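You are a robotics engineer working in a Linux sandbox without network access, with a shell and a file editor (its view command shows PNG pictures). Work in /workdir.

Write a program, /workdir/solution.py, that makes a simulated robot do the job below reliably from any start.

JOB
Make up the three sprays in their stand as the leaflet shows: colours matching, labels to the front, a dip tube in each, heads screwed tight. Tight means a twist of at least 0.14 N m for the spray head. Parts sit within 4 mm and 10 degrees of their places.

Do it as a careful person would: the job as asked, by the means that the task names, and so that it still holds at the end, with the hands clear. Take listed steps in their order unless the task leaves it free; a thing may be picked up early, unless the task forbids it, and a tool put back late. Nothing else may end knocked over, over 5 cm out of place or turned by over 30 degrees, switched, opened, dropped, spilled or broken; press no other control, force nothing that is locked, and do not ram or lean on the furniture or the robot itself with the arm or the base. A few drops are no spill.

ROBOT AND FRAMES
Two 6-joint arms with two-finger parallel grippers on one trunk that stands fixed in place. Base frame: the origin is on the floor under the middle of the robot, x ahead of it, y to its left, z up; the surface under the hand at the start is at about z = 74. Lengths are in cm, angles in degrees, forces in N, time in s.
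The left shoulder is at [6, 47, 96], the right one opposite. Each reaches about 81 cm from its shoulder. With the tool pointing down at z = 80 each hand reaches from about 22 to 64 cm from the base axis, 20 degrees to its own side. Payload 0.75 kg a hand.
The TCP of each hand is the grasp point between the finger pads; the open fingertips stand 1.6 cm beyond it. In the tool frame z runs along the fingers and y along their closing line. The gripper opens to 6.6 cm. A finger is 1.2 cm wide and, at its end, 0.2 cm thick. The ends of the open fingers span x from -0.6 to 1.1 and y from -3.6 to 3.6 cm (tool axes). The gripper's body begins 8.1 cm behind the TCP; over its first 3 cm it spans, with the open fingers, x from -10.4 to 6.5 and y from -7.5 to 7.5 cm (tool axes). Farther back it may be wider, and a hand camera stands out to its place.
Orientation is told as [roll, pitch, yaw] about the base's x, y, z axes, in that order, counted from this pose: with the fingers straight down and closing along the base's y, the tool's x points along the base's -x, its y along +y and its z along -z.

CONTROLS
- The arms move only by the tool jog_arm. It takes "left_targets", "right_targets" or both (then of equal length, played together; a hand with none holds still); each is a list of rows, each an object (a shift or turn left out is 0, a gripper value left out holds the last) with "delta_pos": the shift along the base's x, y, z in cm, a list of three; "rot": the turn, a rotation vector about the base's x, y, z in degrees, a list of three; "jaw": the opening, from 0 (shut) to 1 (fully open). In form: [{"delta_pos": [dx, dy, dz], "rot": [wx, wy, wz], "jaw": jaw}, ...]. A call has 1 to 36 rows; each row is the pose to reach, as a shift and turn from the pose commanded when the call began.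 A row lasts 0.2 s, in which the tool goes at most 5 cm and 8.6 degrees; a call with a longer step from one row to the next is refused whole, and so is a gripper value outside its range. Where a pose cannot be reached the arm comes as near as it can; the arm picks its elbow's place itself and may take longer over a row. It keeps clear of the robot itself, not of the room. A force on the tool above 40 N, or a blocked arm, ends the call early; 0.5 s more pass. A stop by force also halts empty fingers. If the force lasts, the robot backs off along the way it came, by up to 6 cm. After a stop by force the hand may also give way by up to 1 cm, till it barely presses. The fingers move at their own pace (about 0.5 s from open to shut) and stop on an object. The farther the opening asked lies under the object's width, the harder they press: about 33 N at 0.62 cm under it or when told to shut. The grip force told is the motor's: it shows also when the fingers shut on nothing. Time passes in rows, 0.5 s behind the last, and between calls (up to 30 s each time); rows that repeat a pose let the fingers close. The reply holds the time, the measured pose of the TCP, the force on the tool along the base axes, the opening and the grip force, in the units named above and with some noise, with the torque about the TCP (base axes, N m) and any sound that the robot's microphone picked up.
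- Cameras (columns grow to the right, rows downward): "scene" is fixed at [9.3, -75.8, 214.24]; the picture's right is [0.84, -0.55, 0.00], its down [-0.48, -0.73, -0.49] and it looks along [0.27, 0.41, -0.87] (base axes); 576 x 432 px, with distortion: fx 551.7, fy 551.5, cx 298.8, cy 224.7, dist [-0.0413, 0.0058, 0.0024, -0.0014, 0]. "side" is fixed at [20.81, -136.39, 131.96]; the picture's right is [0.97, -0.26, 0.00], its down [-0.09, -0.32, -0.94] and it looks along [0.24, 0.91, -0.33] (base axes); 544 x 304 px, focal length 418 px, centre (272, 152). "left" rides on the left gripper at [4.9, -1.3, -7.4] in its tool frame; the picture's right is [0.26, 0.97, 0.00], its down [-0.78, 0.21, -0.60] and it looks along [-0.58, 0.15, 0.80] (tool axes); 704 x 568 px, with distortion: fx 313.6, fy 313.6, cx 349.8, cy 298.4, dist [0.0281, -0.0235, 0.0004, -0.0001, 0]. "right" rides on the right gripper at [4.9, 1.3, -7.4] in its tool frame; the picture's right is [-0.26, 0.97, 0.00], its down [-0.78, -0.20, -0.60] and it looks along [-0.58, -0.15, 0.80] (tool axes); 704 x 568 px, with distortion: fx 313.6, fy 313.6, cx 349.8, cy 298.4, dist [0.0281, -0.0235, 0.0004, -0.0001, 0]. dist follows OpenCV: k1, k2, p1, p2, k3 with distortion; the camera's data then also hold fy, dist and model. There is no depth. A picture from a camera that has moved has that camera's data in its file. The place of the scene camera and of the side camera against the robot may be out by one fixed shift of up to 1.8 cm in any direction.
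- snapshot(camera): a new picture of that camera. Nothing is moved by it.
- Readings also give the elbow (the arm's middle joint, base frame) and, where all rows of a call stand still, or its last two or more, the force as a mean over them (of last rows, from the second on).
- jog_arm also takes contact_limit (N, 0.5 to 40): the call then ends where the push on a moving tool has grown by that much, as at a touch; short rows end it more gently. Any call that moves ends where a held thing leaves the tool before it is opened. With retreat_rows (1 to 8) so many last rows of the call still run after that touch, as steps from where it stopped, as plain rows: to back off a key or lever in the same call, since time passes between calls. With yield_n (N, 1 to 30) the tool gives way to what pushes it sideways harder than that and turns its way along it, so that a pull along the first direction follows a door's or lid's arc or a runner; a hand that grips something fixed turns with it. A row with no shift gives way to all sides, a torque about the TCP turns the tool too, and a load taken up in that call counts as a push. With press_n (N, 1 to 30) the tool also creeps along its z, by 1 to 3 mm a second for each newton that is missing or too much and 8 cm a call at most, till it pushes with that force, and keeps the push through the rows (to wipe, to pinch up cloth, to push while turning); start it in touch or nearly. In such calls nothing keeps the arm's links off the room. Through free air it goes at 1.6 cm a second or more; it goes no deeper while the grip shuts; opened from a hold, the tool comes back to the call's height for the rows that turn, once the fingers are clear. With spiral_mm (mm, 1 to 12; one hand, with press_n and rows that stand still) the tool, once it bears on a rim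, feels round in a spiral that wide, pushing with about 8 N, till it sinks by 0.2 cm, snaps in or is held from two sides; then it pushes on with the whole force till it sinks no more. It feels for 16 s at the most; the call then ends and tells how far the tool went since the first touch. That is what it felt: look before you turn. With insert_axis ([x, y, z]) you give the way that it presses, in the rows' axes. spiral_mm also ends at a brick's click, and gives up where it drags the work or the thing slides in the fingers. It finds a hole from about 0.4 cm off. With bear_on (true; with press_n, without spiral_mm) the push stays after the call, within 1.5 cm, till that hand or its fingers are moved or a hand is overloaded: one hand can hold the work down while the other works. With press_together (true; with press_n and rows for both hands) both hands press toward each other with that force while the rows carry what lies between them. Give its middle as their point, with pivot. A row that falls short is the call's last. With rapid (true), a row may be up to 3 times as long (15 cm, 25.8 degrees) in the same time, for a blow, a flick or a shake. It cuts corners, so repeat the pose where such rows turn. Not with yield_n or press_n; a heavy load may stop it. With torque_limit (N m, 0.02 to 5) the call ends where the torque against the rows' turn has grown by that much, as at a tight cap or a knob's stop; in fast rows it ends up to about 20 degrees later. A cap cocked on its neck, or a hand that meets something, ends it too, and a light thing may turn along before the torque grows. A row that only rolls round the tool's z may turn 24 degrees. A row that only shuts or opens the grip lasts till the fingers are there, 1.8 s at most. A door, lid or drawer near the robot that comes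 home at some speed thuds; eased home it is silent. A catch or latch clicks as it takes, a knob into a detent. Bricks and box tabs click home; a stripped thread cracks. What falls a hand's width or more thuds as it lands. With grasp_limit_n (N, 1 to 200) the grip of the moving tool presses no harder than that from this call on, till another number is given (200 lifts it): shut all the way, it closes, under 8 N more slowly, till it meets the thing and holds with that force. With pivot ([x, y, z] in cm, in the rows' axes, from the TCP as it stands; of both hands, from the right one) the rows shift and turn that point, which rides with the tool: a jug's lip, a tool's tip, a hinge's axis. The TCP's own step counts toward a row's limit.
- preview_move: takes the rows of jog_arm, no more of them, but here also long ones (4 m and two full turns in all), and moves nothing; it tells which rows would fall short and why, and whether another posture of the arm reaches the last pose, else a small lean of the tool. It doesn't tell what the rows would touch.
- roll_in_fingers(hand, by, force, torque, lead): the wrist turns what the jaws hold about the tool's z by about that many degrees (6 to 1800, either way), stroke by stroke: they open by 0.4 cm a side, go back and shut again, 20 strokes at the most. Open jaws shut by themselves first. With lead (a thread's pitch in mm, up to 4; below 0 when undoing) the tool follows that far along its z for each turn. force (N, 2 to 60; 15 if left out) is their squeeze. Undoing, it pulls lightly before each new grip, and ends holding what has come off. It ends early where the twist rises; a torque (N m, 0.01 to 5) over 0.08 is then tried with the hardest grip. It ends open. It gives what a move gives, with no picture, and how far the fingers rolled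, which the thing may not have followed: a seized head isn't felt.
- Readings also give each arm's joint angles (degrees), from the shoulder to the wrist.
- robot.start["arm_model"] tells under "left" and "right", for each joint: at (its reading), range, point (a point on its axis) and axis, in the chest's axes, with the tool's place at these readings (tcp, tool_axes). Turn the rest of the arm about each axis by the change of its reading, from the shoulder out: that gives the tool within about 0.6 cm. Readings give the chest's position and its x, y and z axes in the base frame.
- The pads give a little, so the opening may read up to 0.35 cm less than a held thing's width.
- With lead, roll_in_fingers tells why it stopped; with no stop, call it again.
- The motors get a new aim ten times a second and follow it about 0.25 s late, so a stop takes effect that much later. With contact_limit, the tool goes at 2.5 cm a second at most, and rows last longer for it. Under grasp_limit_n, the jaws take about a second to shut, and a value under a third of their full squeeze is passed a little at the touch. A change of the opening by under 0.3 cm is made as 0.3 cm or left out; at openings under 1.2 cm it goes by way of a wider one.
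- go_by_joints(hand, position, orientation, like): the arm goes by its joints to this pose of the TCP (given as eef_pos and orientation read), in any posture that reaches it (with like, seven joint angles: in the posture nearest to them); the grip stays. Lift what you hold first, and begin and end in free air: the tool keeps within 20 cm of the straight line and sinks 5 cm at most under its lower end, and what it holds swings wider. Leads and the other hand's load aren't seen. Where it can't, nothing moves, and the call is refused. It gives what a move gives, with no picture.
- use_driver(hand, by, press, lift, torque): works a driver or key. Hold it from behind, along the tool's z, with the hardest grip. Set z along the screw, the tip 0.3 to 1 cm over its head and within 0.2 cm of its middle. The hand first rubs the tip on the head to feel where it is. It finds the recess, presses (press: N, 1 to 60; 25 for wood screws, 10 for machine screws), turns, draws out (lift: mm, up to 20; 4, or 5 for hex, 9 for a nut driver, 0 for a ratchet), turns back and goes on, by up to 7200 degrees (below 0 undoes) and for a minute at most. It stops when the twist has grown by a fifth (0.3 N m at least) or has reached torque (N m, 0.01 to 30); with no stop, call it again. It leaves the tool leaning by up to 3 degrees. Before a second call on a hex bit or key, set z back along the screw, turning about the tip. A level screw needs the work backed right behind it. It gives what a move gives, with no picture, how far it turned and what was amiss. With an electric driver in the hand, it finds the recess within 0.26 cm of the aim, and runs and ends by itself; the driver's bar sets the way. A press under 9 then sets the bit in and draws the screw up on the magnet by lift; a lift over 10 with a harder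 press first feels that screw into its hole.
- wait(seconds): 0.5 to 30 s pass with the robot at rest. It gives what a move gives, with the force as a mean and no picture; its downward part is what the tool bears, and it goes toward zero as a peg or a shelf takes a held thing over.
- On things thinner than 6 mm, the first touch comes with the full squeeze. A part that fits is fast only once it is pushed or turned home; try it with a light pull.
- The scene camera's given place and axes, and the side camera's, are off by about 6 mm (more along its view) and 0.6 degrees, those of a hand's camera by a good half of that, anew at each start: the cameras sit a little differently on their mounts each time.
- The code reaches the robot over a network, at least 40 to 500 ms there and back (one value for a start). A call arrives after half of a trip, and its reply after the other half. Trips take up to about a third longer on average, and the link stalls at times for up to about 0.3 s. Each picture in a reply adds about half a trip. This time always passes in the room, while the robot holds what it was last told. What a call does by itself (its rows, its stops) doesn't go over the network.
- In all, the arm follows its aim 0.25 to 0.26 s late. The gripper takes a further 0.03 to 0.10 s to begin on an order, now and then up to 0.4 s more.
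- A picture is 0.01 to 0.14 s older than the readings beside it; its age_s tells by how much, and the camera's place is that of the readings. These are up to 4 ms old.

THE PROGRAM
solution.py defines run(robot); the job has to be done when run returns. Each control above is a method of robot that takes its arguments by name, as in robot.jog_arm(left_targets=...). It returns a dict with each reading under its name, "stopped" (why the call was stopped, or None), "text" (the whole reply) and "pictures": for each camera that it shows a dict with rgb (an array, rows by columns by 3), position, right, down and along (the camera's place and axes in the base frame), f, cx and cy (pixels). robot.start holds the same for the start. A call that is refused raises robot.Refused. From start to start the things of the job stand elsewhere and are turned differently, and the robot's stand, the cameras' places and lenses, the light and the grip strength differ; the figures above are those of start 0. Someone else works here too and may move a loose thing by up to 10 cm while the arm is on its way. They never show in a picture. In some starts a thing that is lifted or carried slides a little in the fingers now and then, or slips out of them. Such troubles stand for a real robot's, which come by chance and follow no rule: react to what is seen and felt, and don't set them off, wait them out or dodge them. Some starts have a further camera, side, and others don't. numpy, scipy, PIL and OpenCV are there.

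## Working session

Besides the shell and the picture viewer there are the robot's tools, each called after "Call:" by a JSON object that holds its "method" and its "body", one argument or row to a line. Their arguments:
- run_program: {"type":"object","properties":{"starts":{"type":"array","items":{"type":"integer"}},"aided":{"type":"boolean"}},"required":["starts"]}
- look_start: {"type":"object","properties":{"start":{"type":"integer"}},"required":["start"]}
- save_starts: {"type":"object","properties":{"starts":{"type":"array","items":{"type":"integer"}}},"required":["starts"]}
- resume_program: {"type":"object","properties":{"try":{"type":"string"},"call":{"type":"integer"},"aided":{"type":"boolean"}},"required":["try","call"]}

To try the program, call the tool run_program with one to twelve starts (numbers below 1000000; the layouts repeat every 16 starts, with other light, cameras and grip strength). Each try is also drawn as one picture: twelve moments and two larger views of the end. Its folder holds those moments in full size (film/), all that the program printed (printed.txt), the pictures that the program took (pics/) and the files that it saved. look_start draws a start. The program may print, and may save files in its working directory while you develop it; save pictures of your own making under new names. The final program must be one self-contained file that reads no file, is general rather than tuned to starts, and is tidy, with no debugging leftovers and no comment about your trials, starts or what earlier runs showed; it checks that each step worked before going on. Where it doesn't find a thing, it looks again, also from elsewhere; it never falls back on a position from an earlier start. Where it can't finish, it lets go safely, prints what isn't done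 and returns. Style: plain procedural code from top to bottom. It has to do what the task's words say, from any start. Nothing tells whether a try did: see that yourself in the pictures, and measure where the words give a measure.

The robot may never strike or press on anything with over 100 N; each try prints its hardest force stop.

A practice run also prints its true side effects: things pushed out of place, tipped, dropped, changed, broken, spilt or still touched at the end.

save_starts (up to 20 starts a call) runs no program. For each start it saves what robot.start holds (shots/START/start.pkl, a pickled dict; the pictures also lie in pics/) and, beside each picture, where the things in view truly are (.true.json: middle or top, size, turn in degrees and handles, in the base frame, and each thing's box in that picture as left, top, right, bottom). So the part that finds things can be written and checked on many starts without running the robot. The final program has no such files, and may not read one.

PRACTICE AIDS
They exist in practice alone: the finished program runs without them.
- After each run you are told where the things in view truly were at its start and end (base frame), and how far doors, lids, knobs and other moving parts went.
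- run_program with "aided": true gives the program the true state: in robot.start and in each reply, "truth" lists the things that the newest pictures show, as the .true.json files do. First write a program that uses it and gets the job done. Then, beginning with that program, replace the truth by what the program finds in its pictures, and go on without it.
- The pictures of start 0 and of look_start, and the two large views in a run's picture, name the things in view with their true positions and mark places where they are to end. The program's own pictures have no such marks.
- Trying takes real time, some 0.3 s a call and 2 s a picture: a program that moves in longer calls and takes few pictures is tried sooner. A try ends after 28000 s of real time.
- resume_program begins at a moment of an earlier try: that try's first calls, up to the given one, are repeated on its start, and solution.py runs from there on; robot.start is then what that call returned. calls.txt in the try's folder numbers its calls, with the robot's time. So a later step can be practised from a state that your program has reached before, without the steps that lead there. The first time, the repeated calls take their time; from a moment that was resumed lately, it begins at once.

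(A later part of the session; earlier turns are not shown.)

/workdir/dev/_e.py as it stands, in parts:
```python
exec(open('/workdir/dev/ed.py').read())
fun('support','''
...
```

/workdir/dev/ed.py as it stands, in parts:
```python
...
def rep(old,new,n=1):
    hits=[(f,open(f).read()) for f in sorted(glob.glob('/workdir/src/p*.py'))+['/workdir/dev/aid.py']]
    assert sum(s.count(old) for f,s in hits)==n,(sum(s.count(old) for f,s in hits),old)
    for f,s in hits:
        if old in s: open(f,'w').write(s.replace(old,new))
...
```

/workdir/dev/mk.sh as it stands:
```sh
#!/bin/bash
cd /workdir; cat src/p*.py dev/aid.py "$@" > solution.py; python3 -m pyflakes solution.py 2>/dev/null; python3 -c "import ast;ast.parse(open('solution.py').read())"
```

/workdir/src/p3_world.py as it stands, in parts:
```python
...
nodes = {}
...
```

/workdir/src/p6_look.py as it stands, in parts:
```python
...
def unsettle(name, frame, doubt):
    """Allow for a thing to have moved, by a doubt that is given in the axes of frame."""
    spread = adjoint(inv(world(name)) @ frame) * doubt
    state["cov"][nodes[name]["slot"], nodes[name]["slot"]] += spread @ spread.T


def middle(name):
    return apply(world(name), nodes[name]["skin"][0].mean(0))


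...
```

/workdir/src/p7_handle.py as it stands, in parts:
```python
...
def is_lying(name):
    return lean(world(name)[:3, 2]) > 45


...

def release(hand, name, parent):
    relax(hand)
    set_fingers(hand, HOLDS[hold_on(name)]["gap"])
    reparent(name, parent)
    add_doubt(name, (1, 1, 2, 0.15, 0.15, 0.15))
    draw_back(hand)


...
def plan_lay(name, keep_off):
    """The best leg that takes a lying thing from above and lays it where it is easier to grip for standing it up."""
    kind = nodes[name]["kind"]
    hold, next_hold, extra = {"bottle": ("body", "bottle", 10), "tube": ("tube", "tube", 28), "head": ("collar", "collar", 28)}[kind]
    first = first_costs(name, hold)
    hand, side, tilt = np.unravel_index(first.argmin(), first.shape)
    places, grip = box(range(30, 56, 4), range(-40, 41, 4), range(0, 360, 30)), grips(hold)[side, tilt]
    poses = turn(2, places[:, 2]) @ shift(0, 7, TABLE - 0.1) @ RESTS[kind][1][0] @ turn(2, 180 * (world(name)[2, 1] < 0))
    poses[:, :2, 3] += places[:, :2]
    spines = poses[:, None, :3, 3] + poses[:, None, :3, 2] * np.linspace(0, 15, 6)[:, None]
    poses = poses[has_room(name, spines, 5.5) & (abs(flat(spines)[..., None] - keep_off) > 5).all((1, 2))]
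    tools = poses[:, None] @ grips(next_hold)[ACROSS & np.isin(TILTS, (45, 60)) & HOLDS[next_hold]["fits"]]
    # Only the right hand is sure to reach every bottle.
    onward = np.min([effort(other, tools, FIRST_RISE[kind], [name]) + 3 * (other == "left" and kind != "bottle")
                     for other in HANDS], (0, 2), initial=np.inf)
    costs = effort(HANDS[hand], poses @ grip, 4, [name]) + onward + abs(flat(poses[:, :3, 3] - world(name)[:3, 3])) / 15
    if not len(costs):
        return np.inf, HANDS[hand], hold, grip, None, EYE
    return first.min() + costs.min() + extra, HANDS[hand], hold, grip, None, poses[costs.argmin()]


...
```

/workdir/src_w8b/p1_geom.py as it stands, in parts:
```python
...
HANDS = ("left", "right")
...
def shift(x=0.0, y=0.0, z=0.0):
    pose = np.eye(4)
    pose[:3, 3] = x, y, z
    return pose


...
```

```bash
cd /workdir && cat src/p6_look.py src/p6s_survey.py
```

```text
# ---------------------------------------------------------------- looking

FIT_FLOOR = np.diag([0.2, 0.2, 0.2, 0.03, 0.03, 0.05]) ** 2


def in_socket(name):
    return nodes[name]["kind"] == "tube" and not nodes[name]["parent"] and lean(world(name)[:3, 2]) < 10


def track(view, name, reach=36):
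    """Fit a thing or a hand in a view and correct the model by it. Returns the fit, or None if it is out of sight."""
    parts = finger_shape(finger_gap(name)) if name in HANDS else nodes[name]["parts"][:-2 if in_socket(name) else None]
    sense = relative_sensitivity(name, view["camera"])
    prior = sense @ state["cov"] @ sense.T + FIT_FLOOR
    result = fit(view, parts, inv(world(view["camera"])) @ world(name), prior, screens(view, [name]), reach)
    if result:
        result["sound"] = result["share"] > 0.55 and result["surprise"] < 6
        if result["sound"]:
            correct(sense, prior, result["step"], result["cov"])
            if nodes[name].get("kind") in ("stand", "bottle"):
                nodes[name]["front"] += front_vote(view, name)
    return result


def unsettle(name, frame, doubt):
    """Allow for a thing to have moved, by a doubt that is given in the axes of frame."""
    spread = adjoint(inv(world(name)) @ frame) * doubt
    state["cov"][nodes[name]["slot"], nodes[name]["slot"]] += spread @ spread.T


def middle(name):
    return apply(world(name), nodes[name]["skin"][0].mean(0))


def loosen(name, angle, distance):
    """Allow for a thing to have turned and slid in the ways that its place lets it."""
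    parent = nodes[name]["parent"]
    if parent in HANDS:
        unsettle(name, world(parent), (0.5, angle, 0.8 if nodes[name]["hold"] == "head" else angle / 2, distance, 0.08, distance))
    elif parent:
        add_doubt(name, (0.3, 0.3, angle * (1.5 if nodes[name]["kind"] == "head" else 0.3), 0.05, 0.05, 0.05))
    else:
        unsettle(name, shift(*middle(name)), (angle / 30, angle / 30, angle, distance, distance, 0.01))


def slips(name):
    """Poses that a thing may have got to unnoticed: the stand slides along itself, a bottle turns, a held thing swings."""
    node = nodes[name]
    moves = {"stand": [shift(x) for x in (2, -2, 4, -4)], "bottle": [turn(2, 25), turn(2, -25)]}.get(node["kind"], [])
    swings = (8, -8, 16, -16, 26, -26, 40, -40) if node["parent"] in HANDS else ()
    return [node["pose"] @ move for move in [EYE] + moves] + [shift(z=1) @ turn(1, angle) @ shift(z=-1) @ node["pose"] for angle in swings]


def is_whole(result):
    return bool(result and result["sound"] and result["weakest"] > 0.15)


def follow_up(view, name):
    """Track a thing; if it is held or its outline is not all there, see whether it fits much better a little farther off."""
    before, poses = remember(), slips(name)
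    first = best = track(view, name)
    if not first or is_whole(first) and name != held(view["hand"]):
        return first
    after, bar = remember(), max(1.15 * first["good"] - first["missed"], 0) + 15
    for pose in poses:
        recall(before)
        nodes[name]["pose"] = pose
        loosen(name, 8, 0.5 if nodes[name]["parent"] else 1)
        result = track(view, name)
        if is_whole(result) and result["good"] > 1.1 * first["good"] + 10 and result["good"] - result["missed"] > bar:
            best, after, bar = result, remember(), result["good"] - result["missed"]
    recall(after)
    return best


def colours_at(view, name, points):
    """The colours at points of a thing, in its own axes; NaN where they are out of sight."""
    points = apply(world(name), points)
    pixels, shown = locate(view, points)
    points = apply(inv(world(view["camera"])), points)
    for piece, pose, polygon in screens(view, [name]):
        shown &= (depth_inside(polygon, pixels) < -3) | (entry_depth(piece, pose, points / points[:, 2:]) > points[:, 2])
    return np.where(shown[:, None], sample(view["image"], pixels), np.nan)


def front_vote(view, name):
    """Above 0 if the view shows that the front of a bottle or of the stand faces -y, below 0 if it faces +y."""
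    eye = apply(inv(world(name)), world(view["camera"])[:3, 3]) - (0, 0, 4)
    side, weight = np.sign(eye[1]), ramp(abs(eye[1]) / norm(eye), 0.25, 0.5) * ramp(norm(eye), 90, 40)
    if name == "stand":
        colours = colours_at(view, name, box(np.add.outer((-PITCH, 0, PITCH), (-1.5, 0, 1.5)).ravel(), [2.55 * side], [2.65]))
        votes = np.max([likeness(colour, colours) for colour in COLOURS], 0) - 0.4
    else:
        # The front label has a dark band where the back one is white, and is white where the back one has its bar code.
        shades = colours_at(view, name, box(np.linspace(-1.2, 1.2, 9), [1.87 * side], (4.3, 4.7, 7.9, 8.3))).min(1).reshape(9, 2, 2).mean(2)
        votes = np.clip(np.log((shades[:, 0] + 10) / (shades[:, 1] + 10)) - 0.15, -0.6, 0.6)
    return -side * weight * np.nansum(votes) / 4


def flip(name):
    """Take a thing to stand the other way round."""
    mix = np.eye(len(state["cov"]))
    mix[nodes[name]["slot"], nodes[name]["slot"]] = adjoint(turn(2, 180))
    state["cov"] = mix @ state["cov"] @ mix.T
    nodes[name].update(pose=nodes[name]["pose"] @ turn(2, 180), front=-nodes[name]["front"])


def photograph(hand):
    take_reading(state["robot"].wait(seconds=0.5))
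    view = make_view(hand, state["robot"].snapshot(camera=hand)["pictures"][hand])
    if finger_gap(hand) > 6 and nodes[hand].get("sightings", 0) < 3:
        result = track(view, hand)
        nodes[hand]["sightings"] = nodes[hand].get("sightings", 0) + bool(result and result["sound"])
    return view


def look(hand):
    """Take a picture with a hand's camera and correct the model by all that it shows. Returns the fits."""
    view = photograph(hand)
    return {name: follow_up(view, name) for kind in KINDS for name in things(kind)}


def seen(fits, name):
    return bool(fits[name] and fits[name]["sound"])


def is_there(all_fits, name):
    """Whether some picture shows a thing; for a bottle that they all hide, the stand that holds it will do."""
    hidden = nodes[name]["parent"] == "stand" and not any(missed(fits, name) for fits in all_fits)
    return any(seen(fits, name) or hidden and seen(fits, "stand") for fits in all_fits)


def missed(fits, name):
    return bool(fits[name] and not fits[name]["sound"] and fits[name]["missed"] > 15)


def viewpoints(hand, point, bearings, slopes, ignore, axis):
    """Tool poses from which the hand's camera has a clear sight of a point, at best along an axis, and the cost of each."""
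    bearing, slope, roll = np.repeat(box(bearings, slopes, range(0, 360, 30)), 3, 0).T
    distance = np.resize((21, 28, 36), len(roll))
    cameras = shift(*point) @ turn(2, bearing) @ turn(1, 90 + slope) @ turn(2, roll)
    cameras[:, :3, 3] -= cameras[:, :3, 2] * distance[:, None]
    tools = cameras @ turn(0, -15) @ inv(nodes[hand + " camera"]["pose"])
    postures = posture(hand, tools)
    good = leeway(postures) > 4
    if held(hand) or not good.any():
        return tools, np.full(len(tools), np.inf)
    tools, postures, cameras = tools[good], postures[good], cameras[good]
    free = clearance(hand, postures, hand_balls(OPEN))
    sight = room(point + (cameras[:, None, :3, 3] - point) * np.linspace(0.15, 1, 12)[:, None], 0, [*ignore, TABLE])
    costs = 3 * ramp(free, 6, 2) + 6 * ramp(sight, 2.5, 0) + distance[good] / 5 + norm((postures - joints(hand)) * JOINT_SWEEP, axis=1) / 50
    # Rolled on its side, the camera has its own fingers before upright things.
    costs += 2 * cameras[:, 2, 0] ** 2 - 4 * abs(cameras[:, :3, 2] @ axis) + variety(len(costs))
    return tools, np.where(free > 2, costs, np.inf)


def go_and_see(hands, point, bearings, slopes, ignore, axis=(0, 0, 0)):
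    """Take the hand that suits best to a viewpoint. Returns that hand, or None if there is no viewpoint."""
    options = []
    for hand in hands:
        tools, costs = viewpoints(hand, point, bearings, slopes, ignore, axis)
        options += [(costs[k], hand, tools[k]) for k in np.argsort(costs)[:3] if np.isfinite(costs[k])]
    for _, hand, tool in sorted(options, key=lambda option: option[0]):
        postures = route(hand, posture(hand, tool))
        if postures and not jog(hand, postures, gap=OPEN):
            return hand
    return None


# ---------------------------------------------------------------- finding things

SURVEY = {"left": ((40, 44, 109, -90), (28, 36, 107, -20), (34, 26, 109, -65), (33, 15, 109, 0)),
          "right": ((34, -55, 104, 90), (27, -42, 106, 10), (30, -28, 108, 35), (34, -15, 109, 20))}
# The ways in which a thing can rest, over the table top, and how far its tilt and height may differ from them.
# The second is flat on its side; those with a tilt of over 10 degrees are for a thing that has fallen against something.
RESTS = {"stand": [(EYE, 0.1, 0.03)],
         "bottle": [(shift(z=0.7), 0.7, 0.4), (shift(z=2) @ turn(0, 90), 3, 0.3), (shift(z=3) @ turn(1, 90), 3, 0.3),
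                    (shift(z=3.8) @ turn(0, 90), 13, 1.3), (shift(z=1.5) @ turn(0, 35), 15, 1.2)],
         "head": [(shift(z=2.2), 0.7, 0.15)] + [(shift(z=z) @ turn(0, side), tilt, tilt / 12) for side in (95, -95)
                                                for z, tilt in ((1.8, 5), (3, 18))] + [(shift(z=0.3), 1, 0.4)],
         "tube": [(shift(z=0.8), 1, 0.1), (shift(z=0.4) @ turn(0, 86), 3, 0.4), (shift(z=1.5) @ turn(0, 70), 15, 1.5)]}


def add_thing(name, kind, colour=None):
    parts = shape_of(kind, colour)
    paint = colour or ("grey" if kind == "stand" else "white")
    add_node(name, None, EYE, np.ones(6), kind=kind, colour=colour, paint=paint, parts=parts, balls=shape_balls(parts),
             skin=shape_skin(parts, paint), found=False, front=0, turned=0.0, way=1, tight=False, undone=False)


def filled(view, polygons, margin):
    mask = np.zeros(view["image"].shape[:2], np.uint8)
    for polygon in polygons:
        cv2.fillConvexPoly(mask, np.int32(np.clip(polygon, -20000, 20000)), 1)
    return cv2.dilate(mask, np.ones((2 * margin + 1,) * 2, np.uint8)) > 0


def evidence(view, paint):
    """For each pixel, from 1 where it shows a thing of this paint that is not yet known, to -1 where it shows the table."""
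    like, bare, others = likeness(paint, view["image"]), likeness("table or wood", view["image"]), screens(view)
    if paint == "white":
        red, _, blue = np.moveaxis(view["image"], -1, 0) + 12
        tints = np.uint8(np.clip(128 + 300 * np.log(blue / red), 0, 255))
        like = like * ramp(np.float32(cv2.absdiff(tints, cv2.medianBlur(tints, 71))), 10, 22)
    if paint == "grey":
        top = cv2.findNonZero(cv2.erode(np.uint8(bare > 0.5), np.ones((9, 9), np.uint8)))
        like = like * filled(view, [] if top is None else [cv2.convexHull(top)], 4)
    out = like - (1 - like) * (0.25 + 0.75 * bare)
    out[filled(view, [polygon for _, _, polygon in others], 4) & (out < 0)] = 0
    out[filled(view, [polygon for piece, _, polygon in others if paint in (piece["paint"], "white", "grey")], 4)] = 0
    return np.pad(cv2.GaussianBlur(out, (0, 0), 1.5)[1:-1, 1:-1], 1)


def coverage(view, votes, skin, poses):
    """The sum of the votes under a shape, for each of its poses."""
    poses = (inv(world(view["camera"])) @ poses).astype(np.float32)
    points = poses[:, :3, :3] @ np.float32(skin[0].T) + poses[:, :3, 3:]
    depth = np.maximum(points[:, 2], 3)
    areas = np.maximum(-(poses[:, :3, :3] @ np.float32(skin[1].T) * points).sum(1), 0) / depth ** 3
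    columns, rows = (np.clip(points[:, k] / depth * view["lens"][k, k] + view["lens"][k, 2] + 0.5, 0, votes.shape[1 - k] - 1).astype(int)
                     for k in (0, 1))
    return (votes[rows, columns] * areas).sum(1) * view["lens"][0, 0] ** 2


def search(view, votes, skin, rest):
    """The place and turn on the table at which a resting shape collects the most votes, or None."""
    chance, camera, count = state["chance"], world(view["camera"]), 1500
    rows, columns = np.nonzero(votes > 0.5)
    if len(rows) < 25:
        return None
    rest = shift(*-apply(rest, skin[0].mean(0))[:2], TABLE) @ rest
    pixels = chance.choice(np.c_[columns, rows, np.ones(len(rows))], count)
    rays = pixels @ inv(view["lens"]).T @ camera[:3, :3].T
    yaws, anchors = chance.uniform(0, 360, count), apply(rest, chance.choice(skin[0], count))
    hits = camera[:3, 3] + rays * (anchors[:, 2:] - camera[2, 3]) / np.minimum(rays[:, 2:], -0.01)
    guesses = np.c_[(hits - (turn(2, yaws)[:, :3, :3] @ anchors[:, :, None])[:, :, 0])[:, :2], yaws]
    for spread in (1.2, 0.7, 0.4, 0.2, 0):
        guesses = guesses[(abs(guesses[:, :2] - (41, -10)) < (22, 66)).all(1)]
        if not len(guesses):
            return None
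        poses = turn(2, guesses[:, 2]) @ rest
        poses[:, :2, 3] += guesses[:, :2]
        scores = coverage(view, votes, skin, poses)
        guesses = np.repeat(guesses[np.argsort(-scores)[:15]], 20, 0)
        guesses += chance.normal(size=guesses.shape) * spread * (1, 1, 15) * (np.arange(len(guesses)) % 20 > 0)[:, None]
    return poses[scores.argmax()] if scores.max() > 20 else None


def support(name, views, reach=36):
    """Track a thing through views. Returns by how many its outline points found outnumber those missed.

    Any straight edge can pass for one side of a tube, so a tube counts only if both its sides are found."""
    balance = 0
    for view in views:
        take_reading(view["reading"])
        result = track(view, name, reach)
        if result:
            worth = ramp(result["weakest"], 0.15, 0.45) if nodes[name]["kind"] == "tube" and not nodes[name]["parent"] else 1
            balance += result["good"] * worth * (result["surprise"] < 6) - result["missed"]
    return balance


def seats(name):
    """The places that a thing is made for and that are free, as the parent and the pose in it."""
    kind, colour = nodes[name]["kind"], nodes[name]["colour"]
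    if kind == "bottle" and "stand" in things():
        return [("stand", shift((COLOURS.index(colour) - 1) * PITCH, 0, POCKET_FLOOR))]
    standing = [bottle for bottle in things("bottle") if nodes[bottle]["parent"] == "stand"]
    if kind == "tube":
        return [(bottle, TUBE_SEAT) for bottle in standing if family(bottle) == [bottle]]
    return [(bottle, shift(z=HEAD_LOOSE)) for bottle in standing if kind == "head" and nodes[bottle]["colour"] == colour]


def find(name, views):
    """Search views for a thing, and keep the guess that all of them bear out best."""
    nodes[name].update(found=False, front=0)
    before, guesses, best = remember(), [], (25, None)
    for view in views:
        take_reading(view["reading"])
        votes, memory = evidence(view, nodes[name]["paint"]), remember()
        for rest, tilt, height in RESTS[nodes[name]["kind"]]:
            pose = search(view, votes, nodes[name]["skin"], rest)
            if pose is not None:
                reset_node(name, None, pose, np.zeros(6))
                unsettle(name, shift(*middle(name)), (tilt, tilt, 15, 3, 3, height))
                nodes[name]["found"] = True
                guesses.append((support(name, [view], 9), 0.6 if tilt > 10 else 1, view, remember()))
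                recall(memory)
    guesses = sorted((guess for guess in guesses if guess[0] > 0), key=lambda guess: -guess[0] * guess[1])[:7]
    for parent, pose in seats(name):
        for yaw in range(0, 360, 30) if nodes[name]["kind"] == "head" else [0]:
            reset_node(name, parent, pose @ turn(2, yaw), (1, 1, 10, 0.15, 0.15, 0.3 if nodes[name]["kind"] == "head" else 0.05))
            nodes[name]["found"] = True
            guesses.append((0, 1.5, {"hand": "right"}, remember()))
    for balance, weight, first, memory in guesses:
        recall(memory)
        balance += support(name, sorted((view for view in views if view is not first), key=lambda view: view["hand"] != first["hand"]))
        if balance * weight > best[0]:
            best = balance * weight, remember()
    recall(best[1] or before)
    if nodes[name]["front"] < 0:
        flip(name)


def chart(views):
    """Map where the table is bare, and how high boards and the leaflet stand on it."""
    bare, low, white = np.zeros((3, len(CELLS)), bool)
    for view in views:
        take_reading(view["reading"])
        pixels, shown = locate(view, CELLS)
        image, hidden = cv2.blur(view["image"], (3, 3)), filled(view, [polygon for _, _, polygon in screens(view)], 2)
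        shown[shown] = ~hidden[tuple(np.int32(pixels[shown, ::-1].T))]
        for cells, paint in ((bare, "table"), (low, "table or wood"), (white, "white")):
            cells[shown] |= likeness(paint, sample(image, pixels[shown])) > 0.8
    bare, low, white = (cells.reshape(CHART_SIZE) for cells in (bare, low, white))
    bare, low = ndimage.binary_opening(bare, np.ones((2, 2))), ndimage.binary_opening(low, np.ones((3, 3)))
    within = (CELLS[:, 0] > 45).reshape(CHART_SIZE) & (low.sum(0) > 8)
    leaflet = ndimage.binary_opening(ndimage.binary_closing(white & within, np.ones((5, 5))) & ~low, np.ones((4, 4)))
    heights = ndimage.maximum_filter(np.minimum(2.2 * np.cumsum(leaflet, 0), 28), 3)
    for board in patches(ndimage.binary_opening(low & ~bare, np.ones((2, 2)))):
        heights = np.maximum(heights, 0.8 * board)
    free = next(patches(bare), bare) & (heights == 0)
    state.update(heights=heights, free=ndimage.distance_transform_edt(np.pad(free, 1))[1:-1, 1:-1] - 0.5)


def patches(cells):
    """The large connected patches of cells, the largest first, each filled out to its convex hull."""
    labels = ndimage.label(cells)[0]
    sizes = np.bincount(labels.ravel())[1:]
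    for label in np.argsort(-sizes)[:(sizes > 25).sum()] + 1:
        hull = cv2.convexHull(cv2.findNonZero(np.uint8(labels == label)))
        yield cv2.fillConvexPoly(np.zeros(CHART_SIZE, np.uint8), hull, 1) > 0


def take_stock(views):
    """Find the things that are not known, or that the views show to be no longer where they were."""
    for kind in KINDS:
        for name in things(kind):
            if nodes[name]["parent"] not in HANDS:
                memory = remember()
                loosen(name, 2, 0.3)
                if support(name, views) < (-30 if nodes[name]["parent"] else -5):
                    recall(memory)
                    nodes[name]["found"] = False
    # Bottles hide each other, so each is sought once more when the others are known.
    missing = [name for name in lost() if not nodes[name]["found"]]
    for kind in ("stand", "bottle", "bottle", "head", "tube"):
        for name in missing:
            if nodes[name]["kind"] == kind:
                find(name, views)


def survey():
    """Look over the table; from somewhat other places each time. A hand with a load stays put, unless a thing is lost."""
    resting = [hand for hand in HANDS if held(hand) and not lost()]
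    views = [photograph(hand) for hand in resting]
    for hand in [hand for hand in HANDS if hand not in resting]:
        if not resting:
            park(OTHER[hand])
        for place in SURVEY[hand]:
            *place, yaw = place + (variety(4) - variety(4)) * (1.3, 2.2, 0.4, 9)
            pose = shift(*place) @ turn(2, yaw) @ DOWN
            q = posture(hand, pose)
            if leeway(q) > 0 and clearance(hand, q, np.vstack([hand_balls(OPEN)] + carried(hand))) > 1.5 and route(hand, q):
                travel(hand, pose)
                views.append(photograph(hand))
    reading = state["reading"]
    take_stock(views)
    if not resting:
        chart(views)
    take_reading(reading)
```

```bash
cd /workdir && dev/mk.sh; (timeout 500 python3 dev/ml.py head 0 12 > /tmp/mlh.txt 2>&1 &) ; timeout 500 python3 dev/mock.py 0 4 2>&1 | tail -30; sleep 1; cat /tmp/mlh.txt | tail -20
```

```text
  t125 carry green bottle left bottle to None [ 28. -14.] cost 7.9 tilt -30
  t158 carry green bottle right bottle to stand [0. 0.] cost 0.0 tilt 0
  t197 carry blue bottle left bottle to stand [-11.2   0. ] cost 0.3 tilt 8
  t235 carry dip tube 3 left tube to blue bottle [0. 0.] cost 8.6 tilt -22
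  t272 carry dip tube 3 right tube to pink bottle [0. 0.] cost 0.8 tilt 8
  t313 carry dip tube 2 left tube to blue bottle [0. 0.] cost 8.4 tilt -22
  t351 carry dip tube 2 right tube to green bottle [0. 0.] cost 0.8 tilt 8
  t390 carry dip tube 1 left tube to blue bottle [0. 0.] cost 2.3 tilt -22
  t428 carry pink head right head to pink bottle [0. 0.] cost 0.5 tilt 0
  t521 carry green head right head to green bottle [0. 0.] cost 0.0 tilt 0
  t622 carry blue head right head to blue bottle [0. 0.] cost 0.0 tilt 0
  done t726 looks 154 cpu 21 over 0.0
== layout 4 stand [54.12  9.29] 11 over 29.6
  t37 pull left 0 6 [54.12  9.29] to [46.34  4.5 ] yaw 23 cost 59.3 left 10.2 tilt 8
  t59 pull right 0 9 [46.34  4.5 ] to [45.66 -5.63] yaw 61 cost 45.9 left 5.6 tilt 8
  t86 pull right 2 7 [45.66 -5.63] to [41.05 -1.05] yaw 92 cost 40.7 left 5.6 tilt 30
  t104 pull right 1 5 [41.05 -1.05] to [35.39 -6.71] yaw 92 cost 28.0 left 5.6 tilt 15
  t126 carry blue bottle left bottle to None [48. -2.] cost 9.4 tilt -30
  t160 carry blue bottle right bottle to stand [-11.2   0. ] cost 1.9 tilt 15
  t200 carry green bottle left bottle to stand [0. 0.] cost 2.1 tilt 15
  t240 carry pink bottle left bottle to stand [11.2  0. ] cost 0.0 tilt 0
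  t277 carry dip tube 3 left tube to pink bottle [0. 0.] cost 11.2 tilt 8
  t315 carry dip tube 3 right tube to blue bottle [0. 0.] cost 3.9 tilt -22
  t356 carry dip tube 1 left tube to green bottle [0. 0.] cost 7.6 tilt -30
  t402 carry dip tube 2 left tube to pink bottle [0. 0.] cost 0.4 tilt 8
  t438 carry blue head right head to blue bottle [0. 0.] cost 0.5 tilt 0
  t588 carry blue head right head to blue bottle [0. 0.] cost 0.0 tilt 0
  t675 carry green head right head to green bottle [0. 0.] cost 0.6 tilt 0
  t775 carry pink head right head to pink bottle [0. 0.] cost 6.8 tilt -15
  done t879 looks 176 cpu 46 over 5.6
0 [ 33. -53.] dir -84 room 10.5 ok 1s r collar>pink bottle cost 22.5 tilt -60
1 [ 53. -16.] dir 173 room 8.2 ok 1s r collar>pink bottle cost 22.5 tilt 60
2 [54. -3.] dir -89 room 4.3 LOOP 3s r head>green bottle cost 0.1 tilt 0 | r head>blue bottle cost 3.1 tilt 0
3 [ 52. -20.] dir 18 room 11.1 ok 2s r collar>[ 50. -22.] cost 39.0 tilt -90 | r collar>pink bottle cost 22.6 tilt -60
4 [ 24. -47.] dir 151 room 1.7 LOOP 3s r head>green bottle cost 0.0 tilt 0
5 [ 36. -46.] dir 170 room 13.1 LOOP 5s r head>green bottle cost 0.0 tilt 0 | r head>blue bottle cost 0.4 tilt 0
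6 [51. -4.] dir -4 room 9.7 LOOP 6s r head>green bottle cost 0.1 tilt 0
7 [ 26. -33.] dir -36 room 4.0 ok 1s r collar>pink bottle cost 22.4 tilt -60
8 [ 30. -49.] dir 119 room 7.0 LOOP 5s r head>green bottle cost 0.1 tilt 0 | r head>blue bottle cost 3.1 tilt 0
9 [ 45. -43.] dir -111 room 1.9 ok 1s r collar>[ 54. -39.] cost 39.8 tilt 90 | r collar>pink bottle cost 22.3 tilt -60
10 [ 27. -15.] dir -116 room 2.9 LOOP 3s r head>green bottle cost 0.0 tilt 0
11 [44.  9.] dir -108 room 5.3 LOOP 4s r head>green bottle cost 0.0 tilt 0 | r head>blue bottle cost 0.4 tilt 0
bad 7
```

```bash
cd /workdir && cat dev/ml.py; cat dev/mock.py
```

```text
"""python3 dev/ml.py kind seed count : a thing lying at a random place, mock"""
import sys; A=sys.argv[:]; sys.argv[0]='x'
exec(open('/workdir/dev/mock.py').read())
kind=A[1]; rng=np.random.default_rng(int(A[2])); LG=[]
def note(*a):
    if a[0]=='carry': LG.append('%s %s>%s %s'%(a[2][0],a[3],a[5] or np.round(a[6]),a[7]))
runs=['022_start%d'%k for k in (99,101,106,108,96,104)]
S=[]
for r in runs:
    L=loadrun(r)
    for l in L:
        N=l['model']['nodes']
        if kind=='bottle' and sum(d.get('kind')=='bottle' and d['parent']=='stand' for d in N.values())==3: break
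        if kind!='bottle' and l['tag'].startswith('aim<grasp') and sum(d.get('kind')=='tube' and str(d['parent']).endswith('bottle') for d in N.values())==3: break
    S.append(l)
bad=0
for k in range(int(A[3])):
    restore(S[k%len(S)]); state['looks']=0
    n=things(kind)[rng.integers(3)]
    if kind=='head': n=open_moves()[0][0]
    while True:
        pose=shift(rng.uniform(24,56),rng.uniform(-50,35) if kind!='head' else rng.uniform(-55,10),TABLE)@turn(2,rng.uniform(0,360))@shift(0,7 if kind!='head' else 3)@RESTS[kind][1][0]@turn(2,180*rng.integers(2)*(kind!='tube'))
        B=nodes[n]['balls']; P_=apply(pose,B[:,:3])
        if room(P_,B[:,3],[n,TABLE])>0 and P_[:,0].min()>19 and ground(P_).max()<75: break
    pose=shift(z=ground(P_).max()-TABLE)@pose
    reset_node(n,None,pose,np.zeros(6)); LG.clear(); c=middle(n); t0=time.time(); res='ok'
    try:
        for i in range(8):
            next_step()
            if (head_is_set(n) if kind=='head' else all(nodes[t]['parent'] for t in things(kind))): break
        else: res='LOOP'
    except Trouble as e: res='TROUBLE %s'%e
    bad+=res!='ok'
    print(k,np.round(c[:2]),'dir %.0f room %.1f'%(heading(pose[:3,2]),room(P_,B[:,3],[n,TABLE])),res,'%.0fs'%(time.time()-t0),' | '.join(LG),flush=True)
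print('bad',bad)
exec(open('/workdir/dev/off.py').read())
def setq(h,q):
    r=dict(state['reading']); r[h+'_joint angles']=[q[0],q[1],0,*q[2:]]; take_reading(r)
def jog(hand,postures,pace=4.,gap=None,touch=False,first_rows=(),**o):
    P_=[joints(hand),*postures]; state['reading']=dict(state['reading']); state['reading']['time_s']+=.8+.2*sum(sweep(a,b) for a,b in zip(P_,P_[1:]))/pace/1.5
    if gap: state['reading'][hand+'_finger_gap']=gap
    if 'torque_limit' in o:
        n=held(hand); r0=wrist_room(hand,joints(hand))
        for q in postures:
            setq(hand,q)
            if nodes[n]['way']>0 and nodes[n]['turned']-wrist_room(hand,q)+r0>=735: return 'torque'
    setq(hand,postures[-1])
def set_fingers(hand,gap,force=200):
    state['reading']=dict(state['reading']); state['reading']['time_s']+=2
    if gap==0:
        n=sys._getframe(1).f_locals['name']; gap=HOLDS[nodes[n]['hold']]['width']
    state['reading'][hand+'_finger_gap']=gap
def look(h):
    state['reading']=dict(state['reading']); state['reading']['time_s']+=1.2; state['looks']+=1
    for n in things():
        if 'front' in nodes[n] and sys._getframe(1).f_code.co_name=='read_front': nodes[n]['front']+=1
    v=dict(hand=h,camera=h+' camera',lens=np.array([[313.6,0,349.8],[0,313.6,298.4],[0,0,1]]),image=np.zeros((568,704,1),np.uint8))
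    def cnt(n): return len(outline(v,nodes[n]['parts'],inv(world(v['camera']))@world(n),screens(v,[n]))['slope'])
    class Lazy(dict):
        def __missing__(s,n): s[n]=dict(sound=True,missed=0) if cnt(n)>=12 else None; return s[n]
    return Lazy()
def note(*a):
    if a[0] in('carry','pull','TROUBLE'): print('  t%.0f'%state['reading']['time_s'],*a)
if sys.argv[0].endswith('mock.py'):
  for k in map(int,sys.argv[1:]):
    restore(pickle.load(open('/workdir/dev/w_%d.pkl'%k,'rb'))); state['looks']=0; state['setbacks']=0; t0=time.time()
    print('== layout',k,'stand',world('stand')[:2,3],'%.0f'%heading(world('stand')[:3,0]),'over %.1f'%overreach(*stand_place()))
    try:
        for i in range(60):
            if not next_step(): break
    except Trouble as e: print('  TROUBLE',e); print(traceback.format_exc(limit=-4))
    print('  done t%.0f looks %d cpu %.0f over %.1f'%(state['reading']['time_s'],state['looks'],time.time()-t0,overreach(*stand_place())))
```

```bash
cd /workdir && cat src/p5_motion.py
```

```text
# ---------------------------------------------------------------- motion

PLAY = np.array([0.2, 1.2, 0.35, 0.2, 0.2, 0.22])
JOINT_SWEEP = np.array([0.9, 0.9, 0.7, 0.3, 0.35, 0.15])
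OPEN, FINGERTIP = 6.6, 1.6
CHART_SIZE = (70, 150)
CELLS = box(15 + np.arange(CHART_SIZE[0]), np.arange(CHART_SIZE[1]) - 90, [TABLE])


def sag(q):
    """How far the joints hang behind their aim under the arm's weight."""
    reach = UPPER_ARM * math.sin(math.radians(q[1] + CRANK)) + FOREARM * math.sin(math.radians(q[1] + q[2]))
    return np.array([0, 0.037 * reach - 0.35, 0, 0, 0.15, 0])


def posture(hand, pose):
    """The joint readings at which the tool truly is at a pose, or at each of an array of poses."""
    return inverse(hand, pose @ inv(nodes[hand]["pose"])) - nodes[hand + " arm"]["offset"]


def leeway(postures):
    """How far a posture stays from the joints' limits; below zero where it can't be reached."""
    return np.nan_to_num(np.minimum(postures - JOINT_LOW, JOINT_HIGH - postures).min(-1), nan=-99)


def load_balls(name, in_tool):
    balls = nodes[name]["balls"]
    return np.c_[apply(in_tool, balls[:, :3]), balls[:, 3]]


def carried(hand):
    return [load_balls(name, inv(world(hand)) @ world(name)) for name in things() if hand in lineage(name)]


def arm_balls(hand, postures, balls):
    """Centres and radii of the balls given in the tool frame, then of those that cover the arm."""
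    frames = arm_frames(hand, np.atleast_2d(postures) + nodes[hand + " arm"]["offset"])
    tool = frames[6] @ nodes[hand]["pose"]
    centres = balls[:, :3] @ tool[:, :3, :3].transpose(0, 2, 1) + tool[:, None, :3, 3]
    shoulder, elbow, wrist = (frames[i][:, None, :3, 3] for i in (1, 2, 4))
    share = np.linspace(0, 0.85, 6)[:, None]
    links = [elbow + share * (wrist - elbow), elbow + share[1:] * (shoulder - elbow)]
    return np.concatenate([centres] + links, 1), np.r_[balls[:, 3], np.full(11, 4.5)]


def cells_at(points):
    return tuple(np.clip(np.rint(points[..., k] - CELLS[0, k]), 0, CHART_SIZE[k] - 1).astype(int) for k in (0, 1))


def ground(points):
    return TABLE + state["heights"][cells_at(points)]


def box_distance(piece, points):
    out = abs(points - piece["middle"]) - piece["half"]
    return norm(np.maximum(out, 0), axis=-1) + np.minimum(out.max(-1), 0)


def room(centres, radii, ignore=()):
    """For each set of balls, the least distance to the robot's deck, to the table and to the things on it."""
    least = box_distance(DECK, centres) - 1
    if TABLE not in ignore:
        least = np.minimum(least, centres[..., 2] - ground(centres))
    for name in things():
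        if name not in ignore and not set(lineage(name)) & {*HANDS}:
            local = apply(inv(world(name)), centres)
            least = np.min([least] + [box_distance(piece, local) for piece in nodes[name]["parts"]], 0)
    return (least - radii).min(-1)


def clearance(hand, postures, balls, ignore=(), alone=False):
    centres, radii = arm_balls(hand, postures, balls)
    least = room(centres, radii, ignore)
    if not alone:
        other = OTHER[hand]
        far, far_radii = arm_balls(other, joints(other), np.vstack([hand_balls(OPEN)] + carried(other)))
        apart = (cdist(centres.reshape(-1, 3), far[0]) - far_radii).min(1).reshape(len(centres), -1) - radii
        least = np.minimum(least, apart.min(1) - 2)
    return least


def sweep(first, second):
    return norm((second - first) * JOINT_SWEEP)


def route(hand, goal, margin=2.0):
    """Postures that lead to goal with room to spare, or None. Near the ends, the room that these have is enough."""
    balls = np.vstack([hand_balls(finger_gap(hand))] + carried(hand))
    ends = np.array([joints(hand), goal])
    at_ends, grace = clearance(hand, ends, balls), 0

    def is_clear(postures):
        from_ends = cdist(postures * JOINT_SWEEP, ends * JOINT_SWEEP)
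        needed = np.minimum((at_ends - 0.25 + 0.15 * np.maximum(from_ends - grace, 0)).min(1), margin)
        return clearance(hand, postures, balls) >= needed

    def is_open(first, second):
        between = np.linspace(first, second, 2 + int(sweep(first, second) / 1.5))
        return is_clear(between[::6]).all() and is_clear(between).all()

    if is_open(*ends):
        return [goal]
    stops = []
    for pose in forward(hand, ends + nodes[hand + " arm"]["offset"]):
        inward = (SHOULDER[hand] - pose[:3, 3]) * (1, 1, 0) / norm((SHOULDER[hand] - pose[:3, 3])[:2])
        stops += [posture(hand, shift(*(back * inward + (0, 0, up))) @ pose) for up in (0, 3, 6, 10, 15, 20) for back in (0, 4, 10)]
    stops = [q for q in stops if leeway(q) > 0]
    for count, spread, grace in ((25, 8, 0), (50, 15, 8), (80, 30, 16)):
        guesses = np.linspace(*ends, count) + state["chance"].normal(size=(count, 6)) * spread * (0.7, 1, 1, 1, 1.2, 1.5)
        stops += list(np.clip(guesses, JOINT_LOW + 2, JOINT_HIGH - 2))
        stops = [q for q, clear in zip(stops, is_clear(np.array(stops))) if clear]
        points = np.array([*ends, *stops])
        cost = cdist(points * JOINT_SWEEP, points * JOINT_SWEEP)
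        queue, done, checks = [(0.0, 0.0, (0,))], set(), 0
        while queue and checks < 2500:
            _, spent, path = heapq.heappop(queue)
            if path[-1] in done:
                continue
            checks += 1
            if len(path) > 1 and not is_open(points[path[-2]], points[path[-1]]):
                continue
            if path[-1] == 1:
                return list(points[list(path[1:])])
            done.add(path[-1])
            for k in set(range(len(points))) - done:
                total = spent + cost[path[-1], k] + 3
                heapq.heappush(queue, (total + 1.5 * cost[k, 1], total, path + (k,)))
    return None


def jog(hand, postures, pace=4.0, gap=None, touch=False, first_rows=(), **options):
    """Drive the arm through postures at pace cm a row, leading each joint by its play.

    Returns why the robot stopped early, or None."""
    path = [joints(hand)]
    for q in postures:
        path += list(np.linspace(path[-1], q, 2 + int(sweep(path[-1], q) / 0.3))[1:])
    slack, aims = state["slack"][hand], []
    for before, q in zip(path[:1] + path, path):
        slack = np.clip(slack - 10 * (q - before), -PLAY, PLAY) if aims else slack
        aims.append(q - sag(q) - slack)
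    poses, kept = forward(hand, np.array(aims)), [0]
    for k in range(2, len(aims)):
        step = difference(poses[kept[-1]], poses[k])
        if norm(forward(hand, path[k])[:3, 3] - forward(hand, path[kept[-1]])[:3, 3]) > pace \
                or norm(step[3:]) > 4.8 or norm(step[:3]) > 8.2 or sweep(path[kept[-1]], path[k]) > 2 * pace:
            kept.append(k - 1)
    kept.append(len(aims) - 1)
    for first in range(0, len(kept) - 1, 35):
        chunk = kept[first:first + 36]
        rows = [{"delta_pos": (poses[k] - poses[chunk[0]])[:3, 3].tolist(),
                 "rot": rotation_vector(poses[k][:3, :3] @ poses[chunk[0]][:3, :3].T).tolist()} for k in chunk[1:]]
        if gap is not None:
            rows[0]["jaw"] = gap / OPEN
        reply = state["robot"].jog_arm(**{hand + "_targets": [*first_rows, *rows]}, **options)
        take_reading(reply)
        if reply["stopped"] or "out of reach" in reply["text"]:
            state["slack"] = {side: -sag(joints(side)) for side in HANDS}
            return reply["stopped"] or "out of reach"
    moved = abs(joints(hand) - path[0]) > 0.25
    left_over = joints(hand) - sag(joints(hand)) - aims[-1]
    state["slack"][hand] = left_over if touch else np.where(moved, slack, np.clip(left_over, -PLAY, PLAY))
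    return None


def straight(first, second):
    """Poses along the straight way between two poses of the tool."""
    step = difference(first, second)
    count = 1 + int(max(norm(step[3:]), norm(step[:3]) / 5))
    return np.array([first @ nudge(step * k / count) for k in range(1, count + 1)])


def follow(hand, poses, pace=2.0, **options):
    postures = posture(hand, poses)
    if leeway(postures).min() < -6 or any(sweep(*pair) > 12 for pair in zip([joints(hand), *postures], postures)):
        raise Trouble("the way is out of the %s arm's reach" % hand)
    return jog(hand, postures, pace, **options)


def slide(hand, pose, pace=2.0, **options):
    return follow(hand, straight(world(hand), pose), pace, **options)


def is_at(hand, pose, within):
    """Whether the tool is near a pose; the height of a held thing matters less than its place."""
    error = (pose - world(hand))[:3, 3] * (1, 1, 0.4 if held(hand) else 1)
    return norm(error) < within and norm(difference(world(hand), pose)[:3]) < 0.6 + 3 * within


def settle(hand, pose, within=0.15):
    """Go straight to pose and take out what the soft joints leave over."""
    balls = hand_balls(finger_gap(hand))
    if not held(hand) and room(apply(pose, balls[:, :3]), balls[:, 3]) < -1:
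        raise Trouble("there is no room for the %s hand" % hand)
    for _ in range(3):
        if slide(hand, pose):
            raise Trouble("the %s hand met something" % hand)
        if is_at(hand, pose, within):
            break


def travel(hand, pose, gap=None):
    """Go to a pose by a clear way."""
    goal = posture(hand, pose)
    postures = route(hand, goal) if leeway(goal) > -6 else None
    if postures is None:
        raise Trouble("no clear way for the %s hand" % hand)
    if jog(hand, postures, 2.5 if held(hand) else 4.0, gap):
        raise Trouble("the %s hand was stopped on its way" % hand)


def park(hand):
    parked = shift(28, SHOULDER[hand][1], 106) @ DOWN
    if norm(difference(world(hand), parked)[3:]) > 3:
        travel(hand, parked)


def relax(hand):
    """Take the aim back to where the hand is, so that it no longer pushes."""
    jog(hand, [joints(hand)])


def set_fingers(hand, gap, force=200):
    row = {"jaw": gap / OPEN}
    take_reading(state["robot"].jog_arm(**{hand + "_targets": [row] * 3}, grasp_limit_n=force))
```

```bash
cd /workdir && sed -i 's/for i in range(8):/for i in range(30):/' dev/ml.py && (timeout 500 python3 dev/ml.py bottle 0 16 > /tmp/mlb.txt 2>&1 &) ; cd /workdir; timeout 500 python3 dev/ml.py head 0 20; sleep 20; cat /tmp/mlb.txt
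```

```text
0 [ 33. -53.] dir -84 room 10.5 ok 1s r collar>pink bottle cost 22.5 tilt -60
1 [ 53. -16.] dir 173 room 8.2 ok 1s r collar>pink bottle cost 22.5 tilt 60
2 [54. -3.] dir -89 room 4.3 TROUBLE no hand can bring the pink head to its place 4s r head>green bottle cost 0.1 tilt 0 | r head>blue bottle cost 3.1 tilt 0 | l collar>pink bottle cost inf tilt 0
3 [ 52. -20.] dir 18 room 11.1 ok 2s r collar>[ 50. -22.] cost 39.0 tilt -90 | r collar>pink bottle cost 22.6 tilt -60
4 [ 24. -47.] dir 151 room 1.7 LOOP 16s r head>green bottle cost 0.0 tilt 0 | r head>green bottle cost 0.0 tilt 0 | r head>blue bottle cost 0.0 tilt 0 | r head>blue bottle cost 0.0 tilt 0 | r collar>[ 34. -34.] cost 43.8 tilt 105 | r collar>pink bottle cost 34.2 tilt 60
5 [ 36. -46.] dir 170 room 13.1 ok 7s r head>green bottle cost 0.0 tilt 0 | r head>blue bottle cost 0.4 tilt 0 | r collar>[ 34. -31.] cost 41.1 tilt 90 | r collar>pink bottle cost 32.9 tilt 75
6 [51. -4.] dir -4 room 9.7 LOOP 21s r head>green bottle cost 0.1 tilt 0 | r head>green bottle cost 0.1 tilt 0 | r head>blue bottle cost 3.9 tilt 0 | l head>blue bottle cost 0.7 tilt 0
7 [ 26. -33.] dir -36 room 4.0 ok 1s r collar>pink bottle cost 22.4 tilt -60
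8 [ 30. -49.] dir 119 room 7.0 ok 7s r head>green bottle cost 0.1 tilt 0 | r head>blue bottle cost 3.1 tilt 0 | r collar>pink bottle cost 46.1 tilt 75 | r head>pink bottle cost 0.1 tilt 0
9 [ 45. -43.] dir -111 room 1.9 ok 2s r collar>[ 54. -39.] cost 39.8 tilt 90 | r collar>pink bottle cost 22.3 tilt -60
10 [ 27. -15.] dir -116 room 2.9 TROUBLE no hand can bring the pink head to its place 13s r head>green bottle cost 0.0 tilt 0 | r head>green bottle cost 0.0 tilt 0 | r head>blue bottle cost 0.0 tilt 0 | r head>blue bottle cost 0.0 tilt 0 | l collar>pink bottle cost inf tilt 0
11 [44.  9.] dir -108 room 5.3 LOOP 18s r head>green bottle cost 0.0 tilt 0 | r head>blue bottle cost 0.4 tilt 0 | l collar>[30. 30.] cost 40.7 tilt 75 | l collar>[30. 30.] cost 36.7 tilt -60 | l collar>[30. 30.] cost 36.8 tilt -60 | l collar>[30. 30.] cost 36.7 tilt -60 | l collar>[30. 30.] cost 36.7 tilt -60 | l collar>[30. 30.] cost 36.7 tilt -60 | l collar>[30. 30.] cost 36.8 tilt -60 | l collar>[30. 30.] cost 36.7 tilt -60 | l collar>[30. 30.] cost 36.7 tilt -60 | l collar>[30. 30.] cost 36.7 tilt -60 | l collar>[30. 30.] cost 36.7 tilt -60 | l collar>[30. 30.] cost 36.7 tilt -60 | l collar>[30. 30.] cost 36.7 tilt -60 | l collar>[30. 30.] cost 36.7 tilt -60 | l collar>[30. 30.] cost 36.7 tilt -60 | l collar>[30. 30.] cost 36.7 tilt -60 | l collar>[30. 30.] cost 36.7 tilt -60 | l collar>[30. 30.] cost 36.8 tilt -60 | l collar>[30. 30.] cost 36.8 tilt -60 | l collar>[30. 30.] cost 36.7 tilt -60 | l collar>[30. 30.] cost 36.8 tilt -60
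12 [ 48. -22.] dir 101 room 6.1 ok 2s r collar>pink bottle cost 33.5 tilt -60 | r head>pink bottle cost 0.1 tilt 0
13 [ 54. -54.] dir -139 room 3.2 ok 1s r collar>pink bottle cost 33.7 tilt 60 | r head>pink bottle cost 0.0 tilt 0
14 [ 54. -46.] dir -100 room 2.6 ok 1s r collar>pink bottle cost 33.8 tilt -60 | r head>pink bottle cost 0.1 tilt 0
15 [ 51. -24.] dir -6 room 8.1 ok 1s r collar>pink bottle cost 31.9 tilt -75
16 [ 53. -37.] dir 104 room 4.6 ok 1s r collar>pink bottle cost 33.8 tilt 60 | r head>pink bottle cost 0.0 tilt 0
17 [ 53. -52.] dir 174 room 24.3 LOOP 17s r head>green bottle cost 0.0 tilt 0 | r head>blue bottle cost 0.4 tilt 0 | r collar>[ 34. -31.] cost 40.2 tilt 75 | r collar>[ 34. -31.] cost 33.8 tilt -60 | r collar>[ 34. -31.] cost 33.7 tilt -60 | r collar>[ 34. -31.] cost 33.7 tilt -60 | r collar>[ 34. -31.] cost 33.7 tilt -60 | r collar>[ 34. -31.] cost 33.7 tilt -60 | r collar>[ 34. -31.] cost 33.8 tilt -60 | r collar>[ 34. -31.] cost 33.7 tilt -60 | r collar>[ 34. -31.] cost 33.7 tilt -60 | r collar>[ 34. -31.] cost 33.7 tilt -60 | r collar>[ 34. -31.] cost 33.8 tilt -60 | r collar>[ 34. -31.] cost 33.7 tilt -60 | r collar>[ 34. -31.] cost 33.7 tilt -60 | r collar>[ 34. -31.] cost 33.8 tilt -60 | r collar>[ 34. -31.] cost 33.7 tilt -60 | r collar>[ 34. -31.] cost 33.7 tilt -60 | r collar>[ 34. -31.] cost 33.7 tilt -60 | r collar>[ 34. -31.] cost 33.7 tilt -60 | r collar>[ 34. -31.] cost 33.7 tilt -60 | r collar>[ 34. -31.] cost 33.8 tilt -60 | r collar>[ 34. -31.] cost 33.7 tilt -60
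18 [25. -9.] dir -84 room 0.9 LOOP 17s r head>green bottle cost 0.1 tilt 0 | r head>green bottle cost 0.1 tilt 0 | r head>blue bottle cost 3.9 tilt 0 | l head>blue bottle cost 0.7 tilt 0
19 [ 26. -32.] dir 65 room 3.4 ok 1s r collar>[ 30. -34.] cost 39.5 tilt 75 | r collar>pink bottle cost 22.6 tilt 60
bad 7
0 [ 33. -46.] dir -84 room 9.6 ok 6s r bottle>[ 32. -38.] cost 9.2 tilt 45 | r bottle>stand cost 0.0 tilt 0
1 [54.  1.] dir 173 room 7.7 ok 5s l bottle>[48.  6.] cost 14.4 tilt 60 | l bottle>stand cost 1.1 tilt -8
2 [54. 20.] dir -89 room 0.4 ok 4s l bottle>[ 36. -18.] cost 20.5 tilt -75 | r bottle>stand cost 0.0 tilt 0
3 [51. -4.] dir 18 room 10.9 ok 8s r body>[42. -7.] cost 24.7 tilt 105 | l bottle>[40. -6.] cost 9.2 tilt 45 | r bottle>stand cost 0.0 tilt 0
4 [ 26. -40.] dir 151 room 0.0 ok 7s r body>[ 30. -39.] cost 100.3 tilt -105 | r bottle>[ 32. -30.] cost 13.3 tilt 60 | r bottle>stand cost 0.0 tilt 0
5 [47.  5.] dir 158 room 4.7 ok 9s l body>[30. 30.] cost 20.4 tilt 75 | l bottle>[ 32. -18.] cost 11.0 tilt 45 | r bottle>stand cost 0.0 tilt 0
6 [50. 17.] dir -4 room 1.4 TROUBLE no hand can bring the pink bottle to its place 0s l bottle>stand cost inf tilt 0
7 [ 54. -18.] dir -52 room 4.6 ok 8s r body>[50. -1.] cost 21.5 tilt 75 | r bottle>[ 48. -14.] cost 13.6 tilt 60 | r bottle>stand cost 0.0 tilt 0
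8 [40. 16.] dir 59 room 4.5 ok 6s l body>[30. 17.] cost 20.7 tilt 90 | l bottle>[ 32. -14.] cost 11.4 tilt -45 | r bottle>stand cost 0.0 tilt 0
9 [46. 30.] dir -49 room 1.0 TROUBLE no hand can bring the blue bottle to its place 0s l bottle>stand cost inf tilt 0
10 [54. 33.] dir -85 room 5.1 ok 10s l body>[58. 30.] cost 24.5 tilt 105 | l bottle>[52. 34.] cost 10.6 tilt 45 | l bottle>stand cost 0.3 tilt 8
11 [32. 19.] dir -118 room 6.6 ok 8s l body>[30. 30.] cost 18.3 tilt -75 | l bottle>[32. 14.] cost 9.8 tilt 45 | l bottle>stand cost 0.1 tilt 0
12 [26. 12.] dir 131 room 1.1 TROUBLE no hand can bring the pink bottle to its place 0s l bottle>stand cost inf tilt 0
13 [ 26. -22.] dir 65 room 0.4 TROUBLE no hand can bring the blue bottle to its place 0s l bottle>stand cost inf tilt 0
14 [ 30. -40.] dir 14 room 2.9 ok 4s r bottle>[ 32. -14.] cost 161.0 tilt 90 | r bottle>stand cost 0.0 tilt 0
15 [42. 18.] dir 112 room 6.4 ok 7s l bottle>[40. -6.] cost 9.8 tilt 30 | r bottle>stand cost 0.0 tilt 0
bad 4
```

```bash
cd /workdir && cat dev/ed.py && python3 - <<'E'
exec(open('dev/ed.py').read())
rep('''    return first.min() + costs.min() + extra, HANDS[hand]''','''    return first.min() + costs.min() + extra + 20 * nodes[name]["laid"], HANDS[hand]''')
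rep('''    release(hand, name, parent)
    unsettle(name, shift(*middle(name)), (2, 2, 0, 0.3, 0.3, 0.3))''','''    release(hand, name, parent)
    nodes[name]["laid"] += is_lying(name)
    unsettle(name, shift(*middle(name)), (2, 2, 0, 0.3, 0.3, 0.3))''')
rep('''found=False, front=0, turned=0.0''','''found=False, front=0, laid=0, turned=0.0''')
E
grep -n "restore" -A8 dev/off.py | head -40
```

```text
import glob
def rep(old,new,n=1):
    hits=[(f,open(f).read()) for f in sorted(glob.glob('/workdir/src/p*.py'))+['/workdir/dev/aid.py']]
    assert sum(s.count(old) for f,s in hits)==n,(sum(s.count(old) for f,s in hits),old)
    for f,s in hits:
        if old in s: open(f,'w').write(s.replace(old,new))
def fun(name,new):
    """replace a whole top-level function"""
    import re
    for f in sorted(glob.glob('/workdir/src/p*.py')):
        s=open(f).read(); m=re.search(r'^def %s\(.*?(?=\n\n\n|\n*\Z)'%name,s,re.S|re.M)
        if m: open(f,'w').write(s[:m.start()]+new.strip('\n')+s[m.end():]); return
    assert 0,name
26:def restore(l):
27-    """the model as it stood before log entry l"""
28-    M=l['model']; nodes.clear(); nodes.update({n:dict(d) for n,d in M['nodes'].items()}); state.update(setbacks=0); state.update(M.get('more',{}))
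29-    state.update(robot=Fake(None),cov=M['cov'].copy(),slack=dict(M['slack']),chance=np.random.default_rng(0),truth=l.get('truth'))
30-    if 'read' in l: state['reading']=l['read']
31-    for n,d in nodes.items():
32-        if 'kind' in d:
33-            k=d['kind'],d['colour']
34-            for q,v in dict(tries=0,turned=0.,way=1,tight=False,undone=False).items(): d.setdefault(q,v)
```

```bash
cd /workdir && sed -i 's/dict(tries=0,turned=0./dict(laid=0,turned=0./' dev/off.py && timeout 300 python3 dev/ml.py head 0 19 | cut -c1-330 | sed -n '12p;18p'; dev/mk.sh
```

```text
11 [44.  9.] dir -108 room 5.3 LOOP 16s r head>green bottle cost 0.0 tilt 0 | r head>blue bottle cost 0.4 tilt 0 | l collar>[30. 30.] cost 40.7 tilt 75 | l collar>[30. 30.] cost 56.7 tilt -60 | l collar>[30. 30.] cost 76.8 tilt -60 | l collar>[30. 30.] cost 96.7 tilt -60 | l collar>[30. 30.] cost 116.7 tilt -60 | l collar>[30. 3
17 [ 53. -52.] dir 174 room 24.3 ok 7s r head>green bottle cost 0.0 tilt 0 | r head>blue bottle cost 0.4 tilt 0 | r collar>[ 34. -31.] cost 40.2 tilt 75 | r collar>pink bottle cost 33.9 tilt -60 | r head>pink bottle cost 0.0 tilt 0
```

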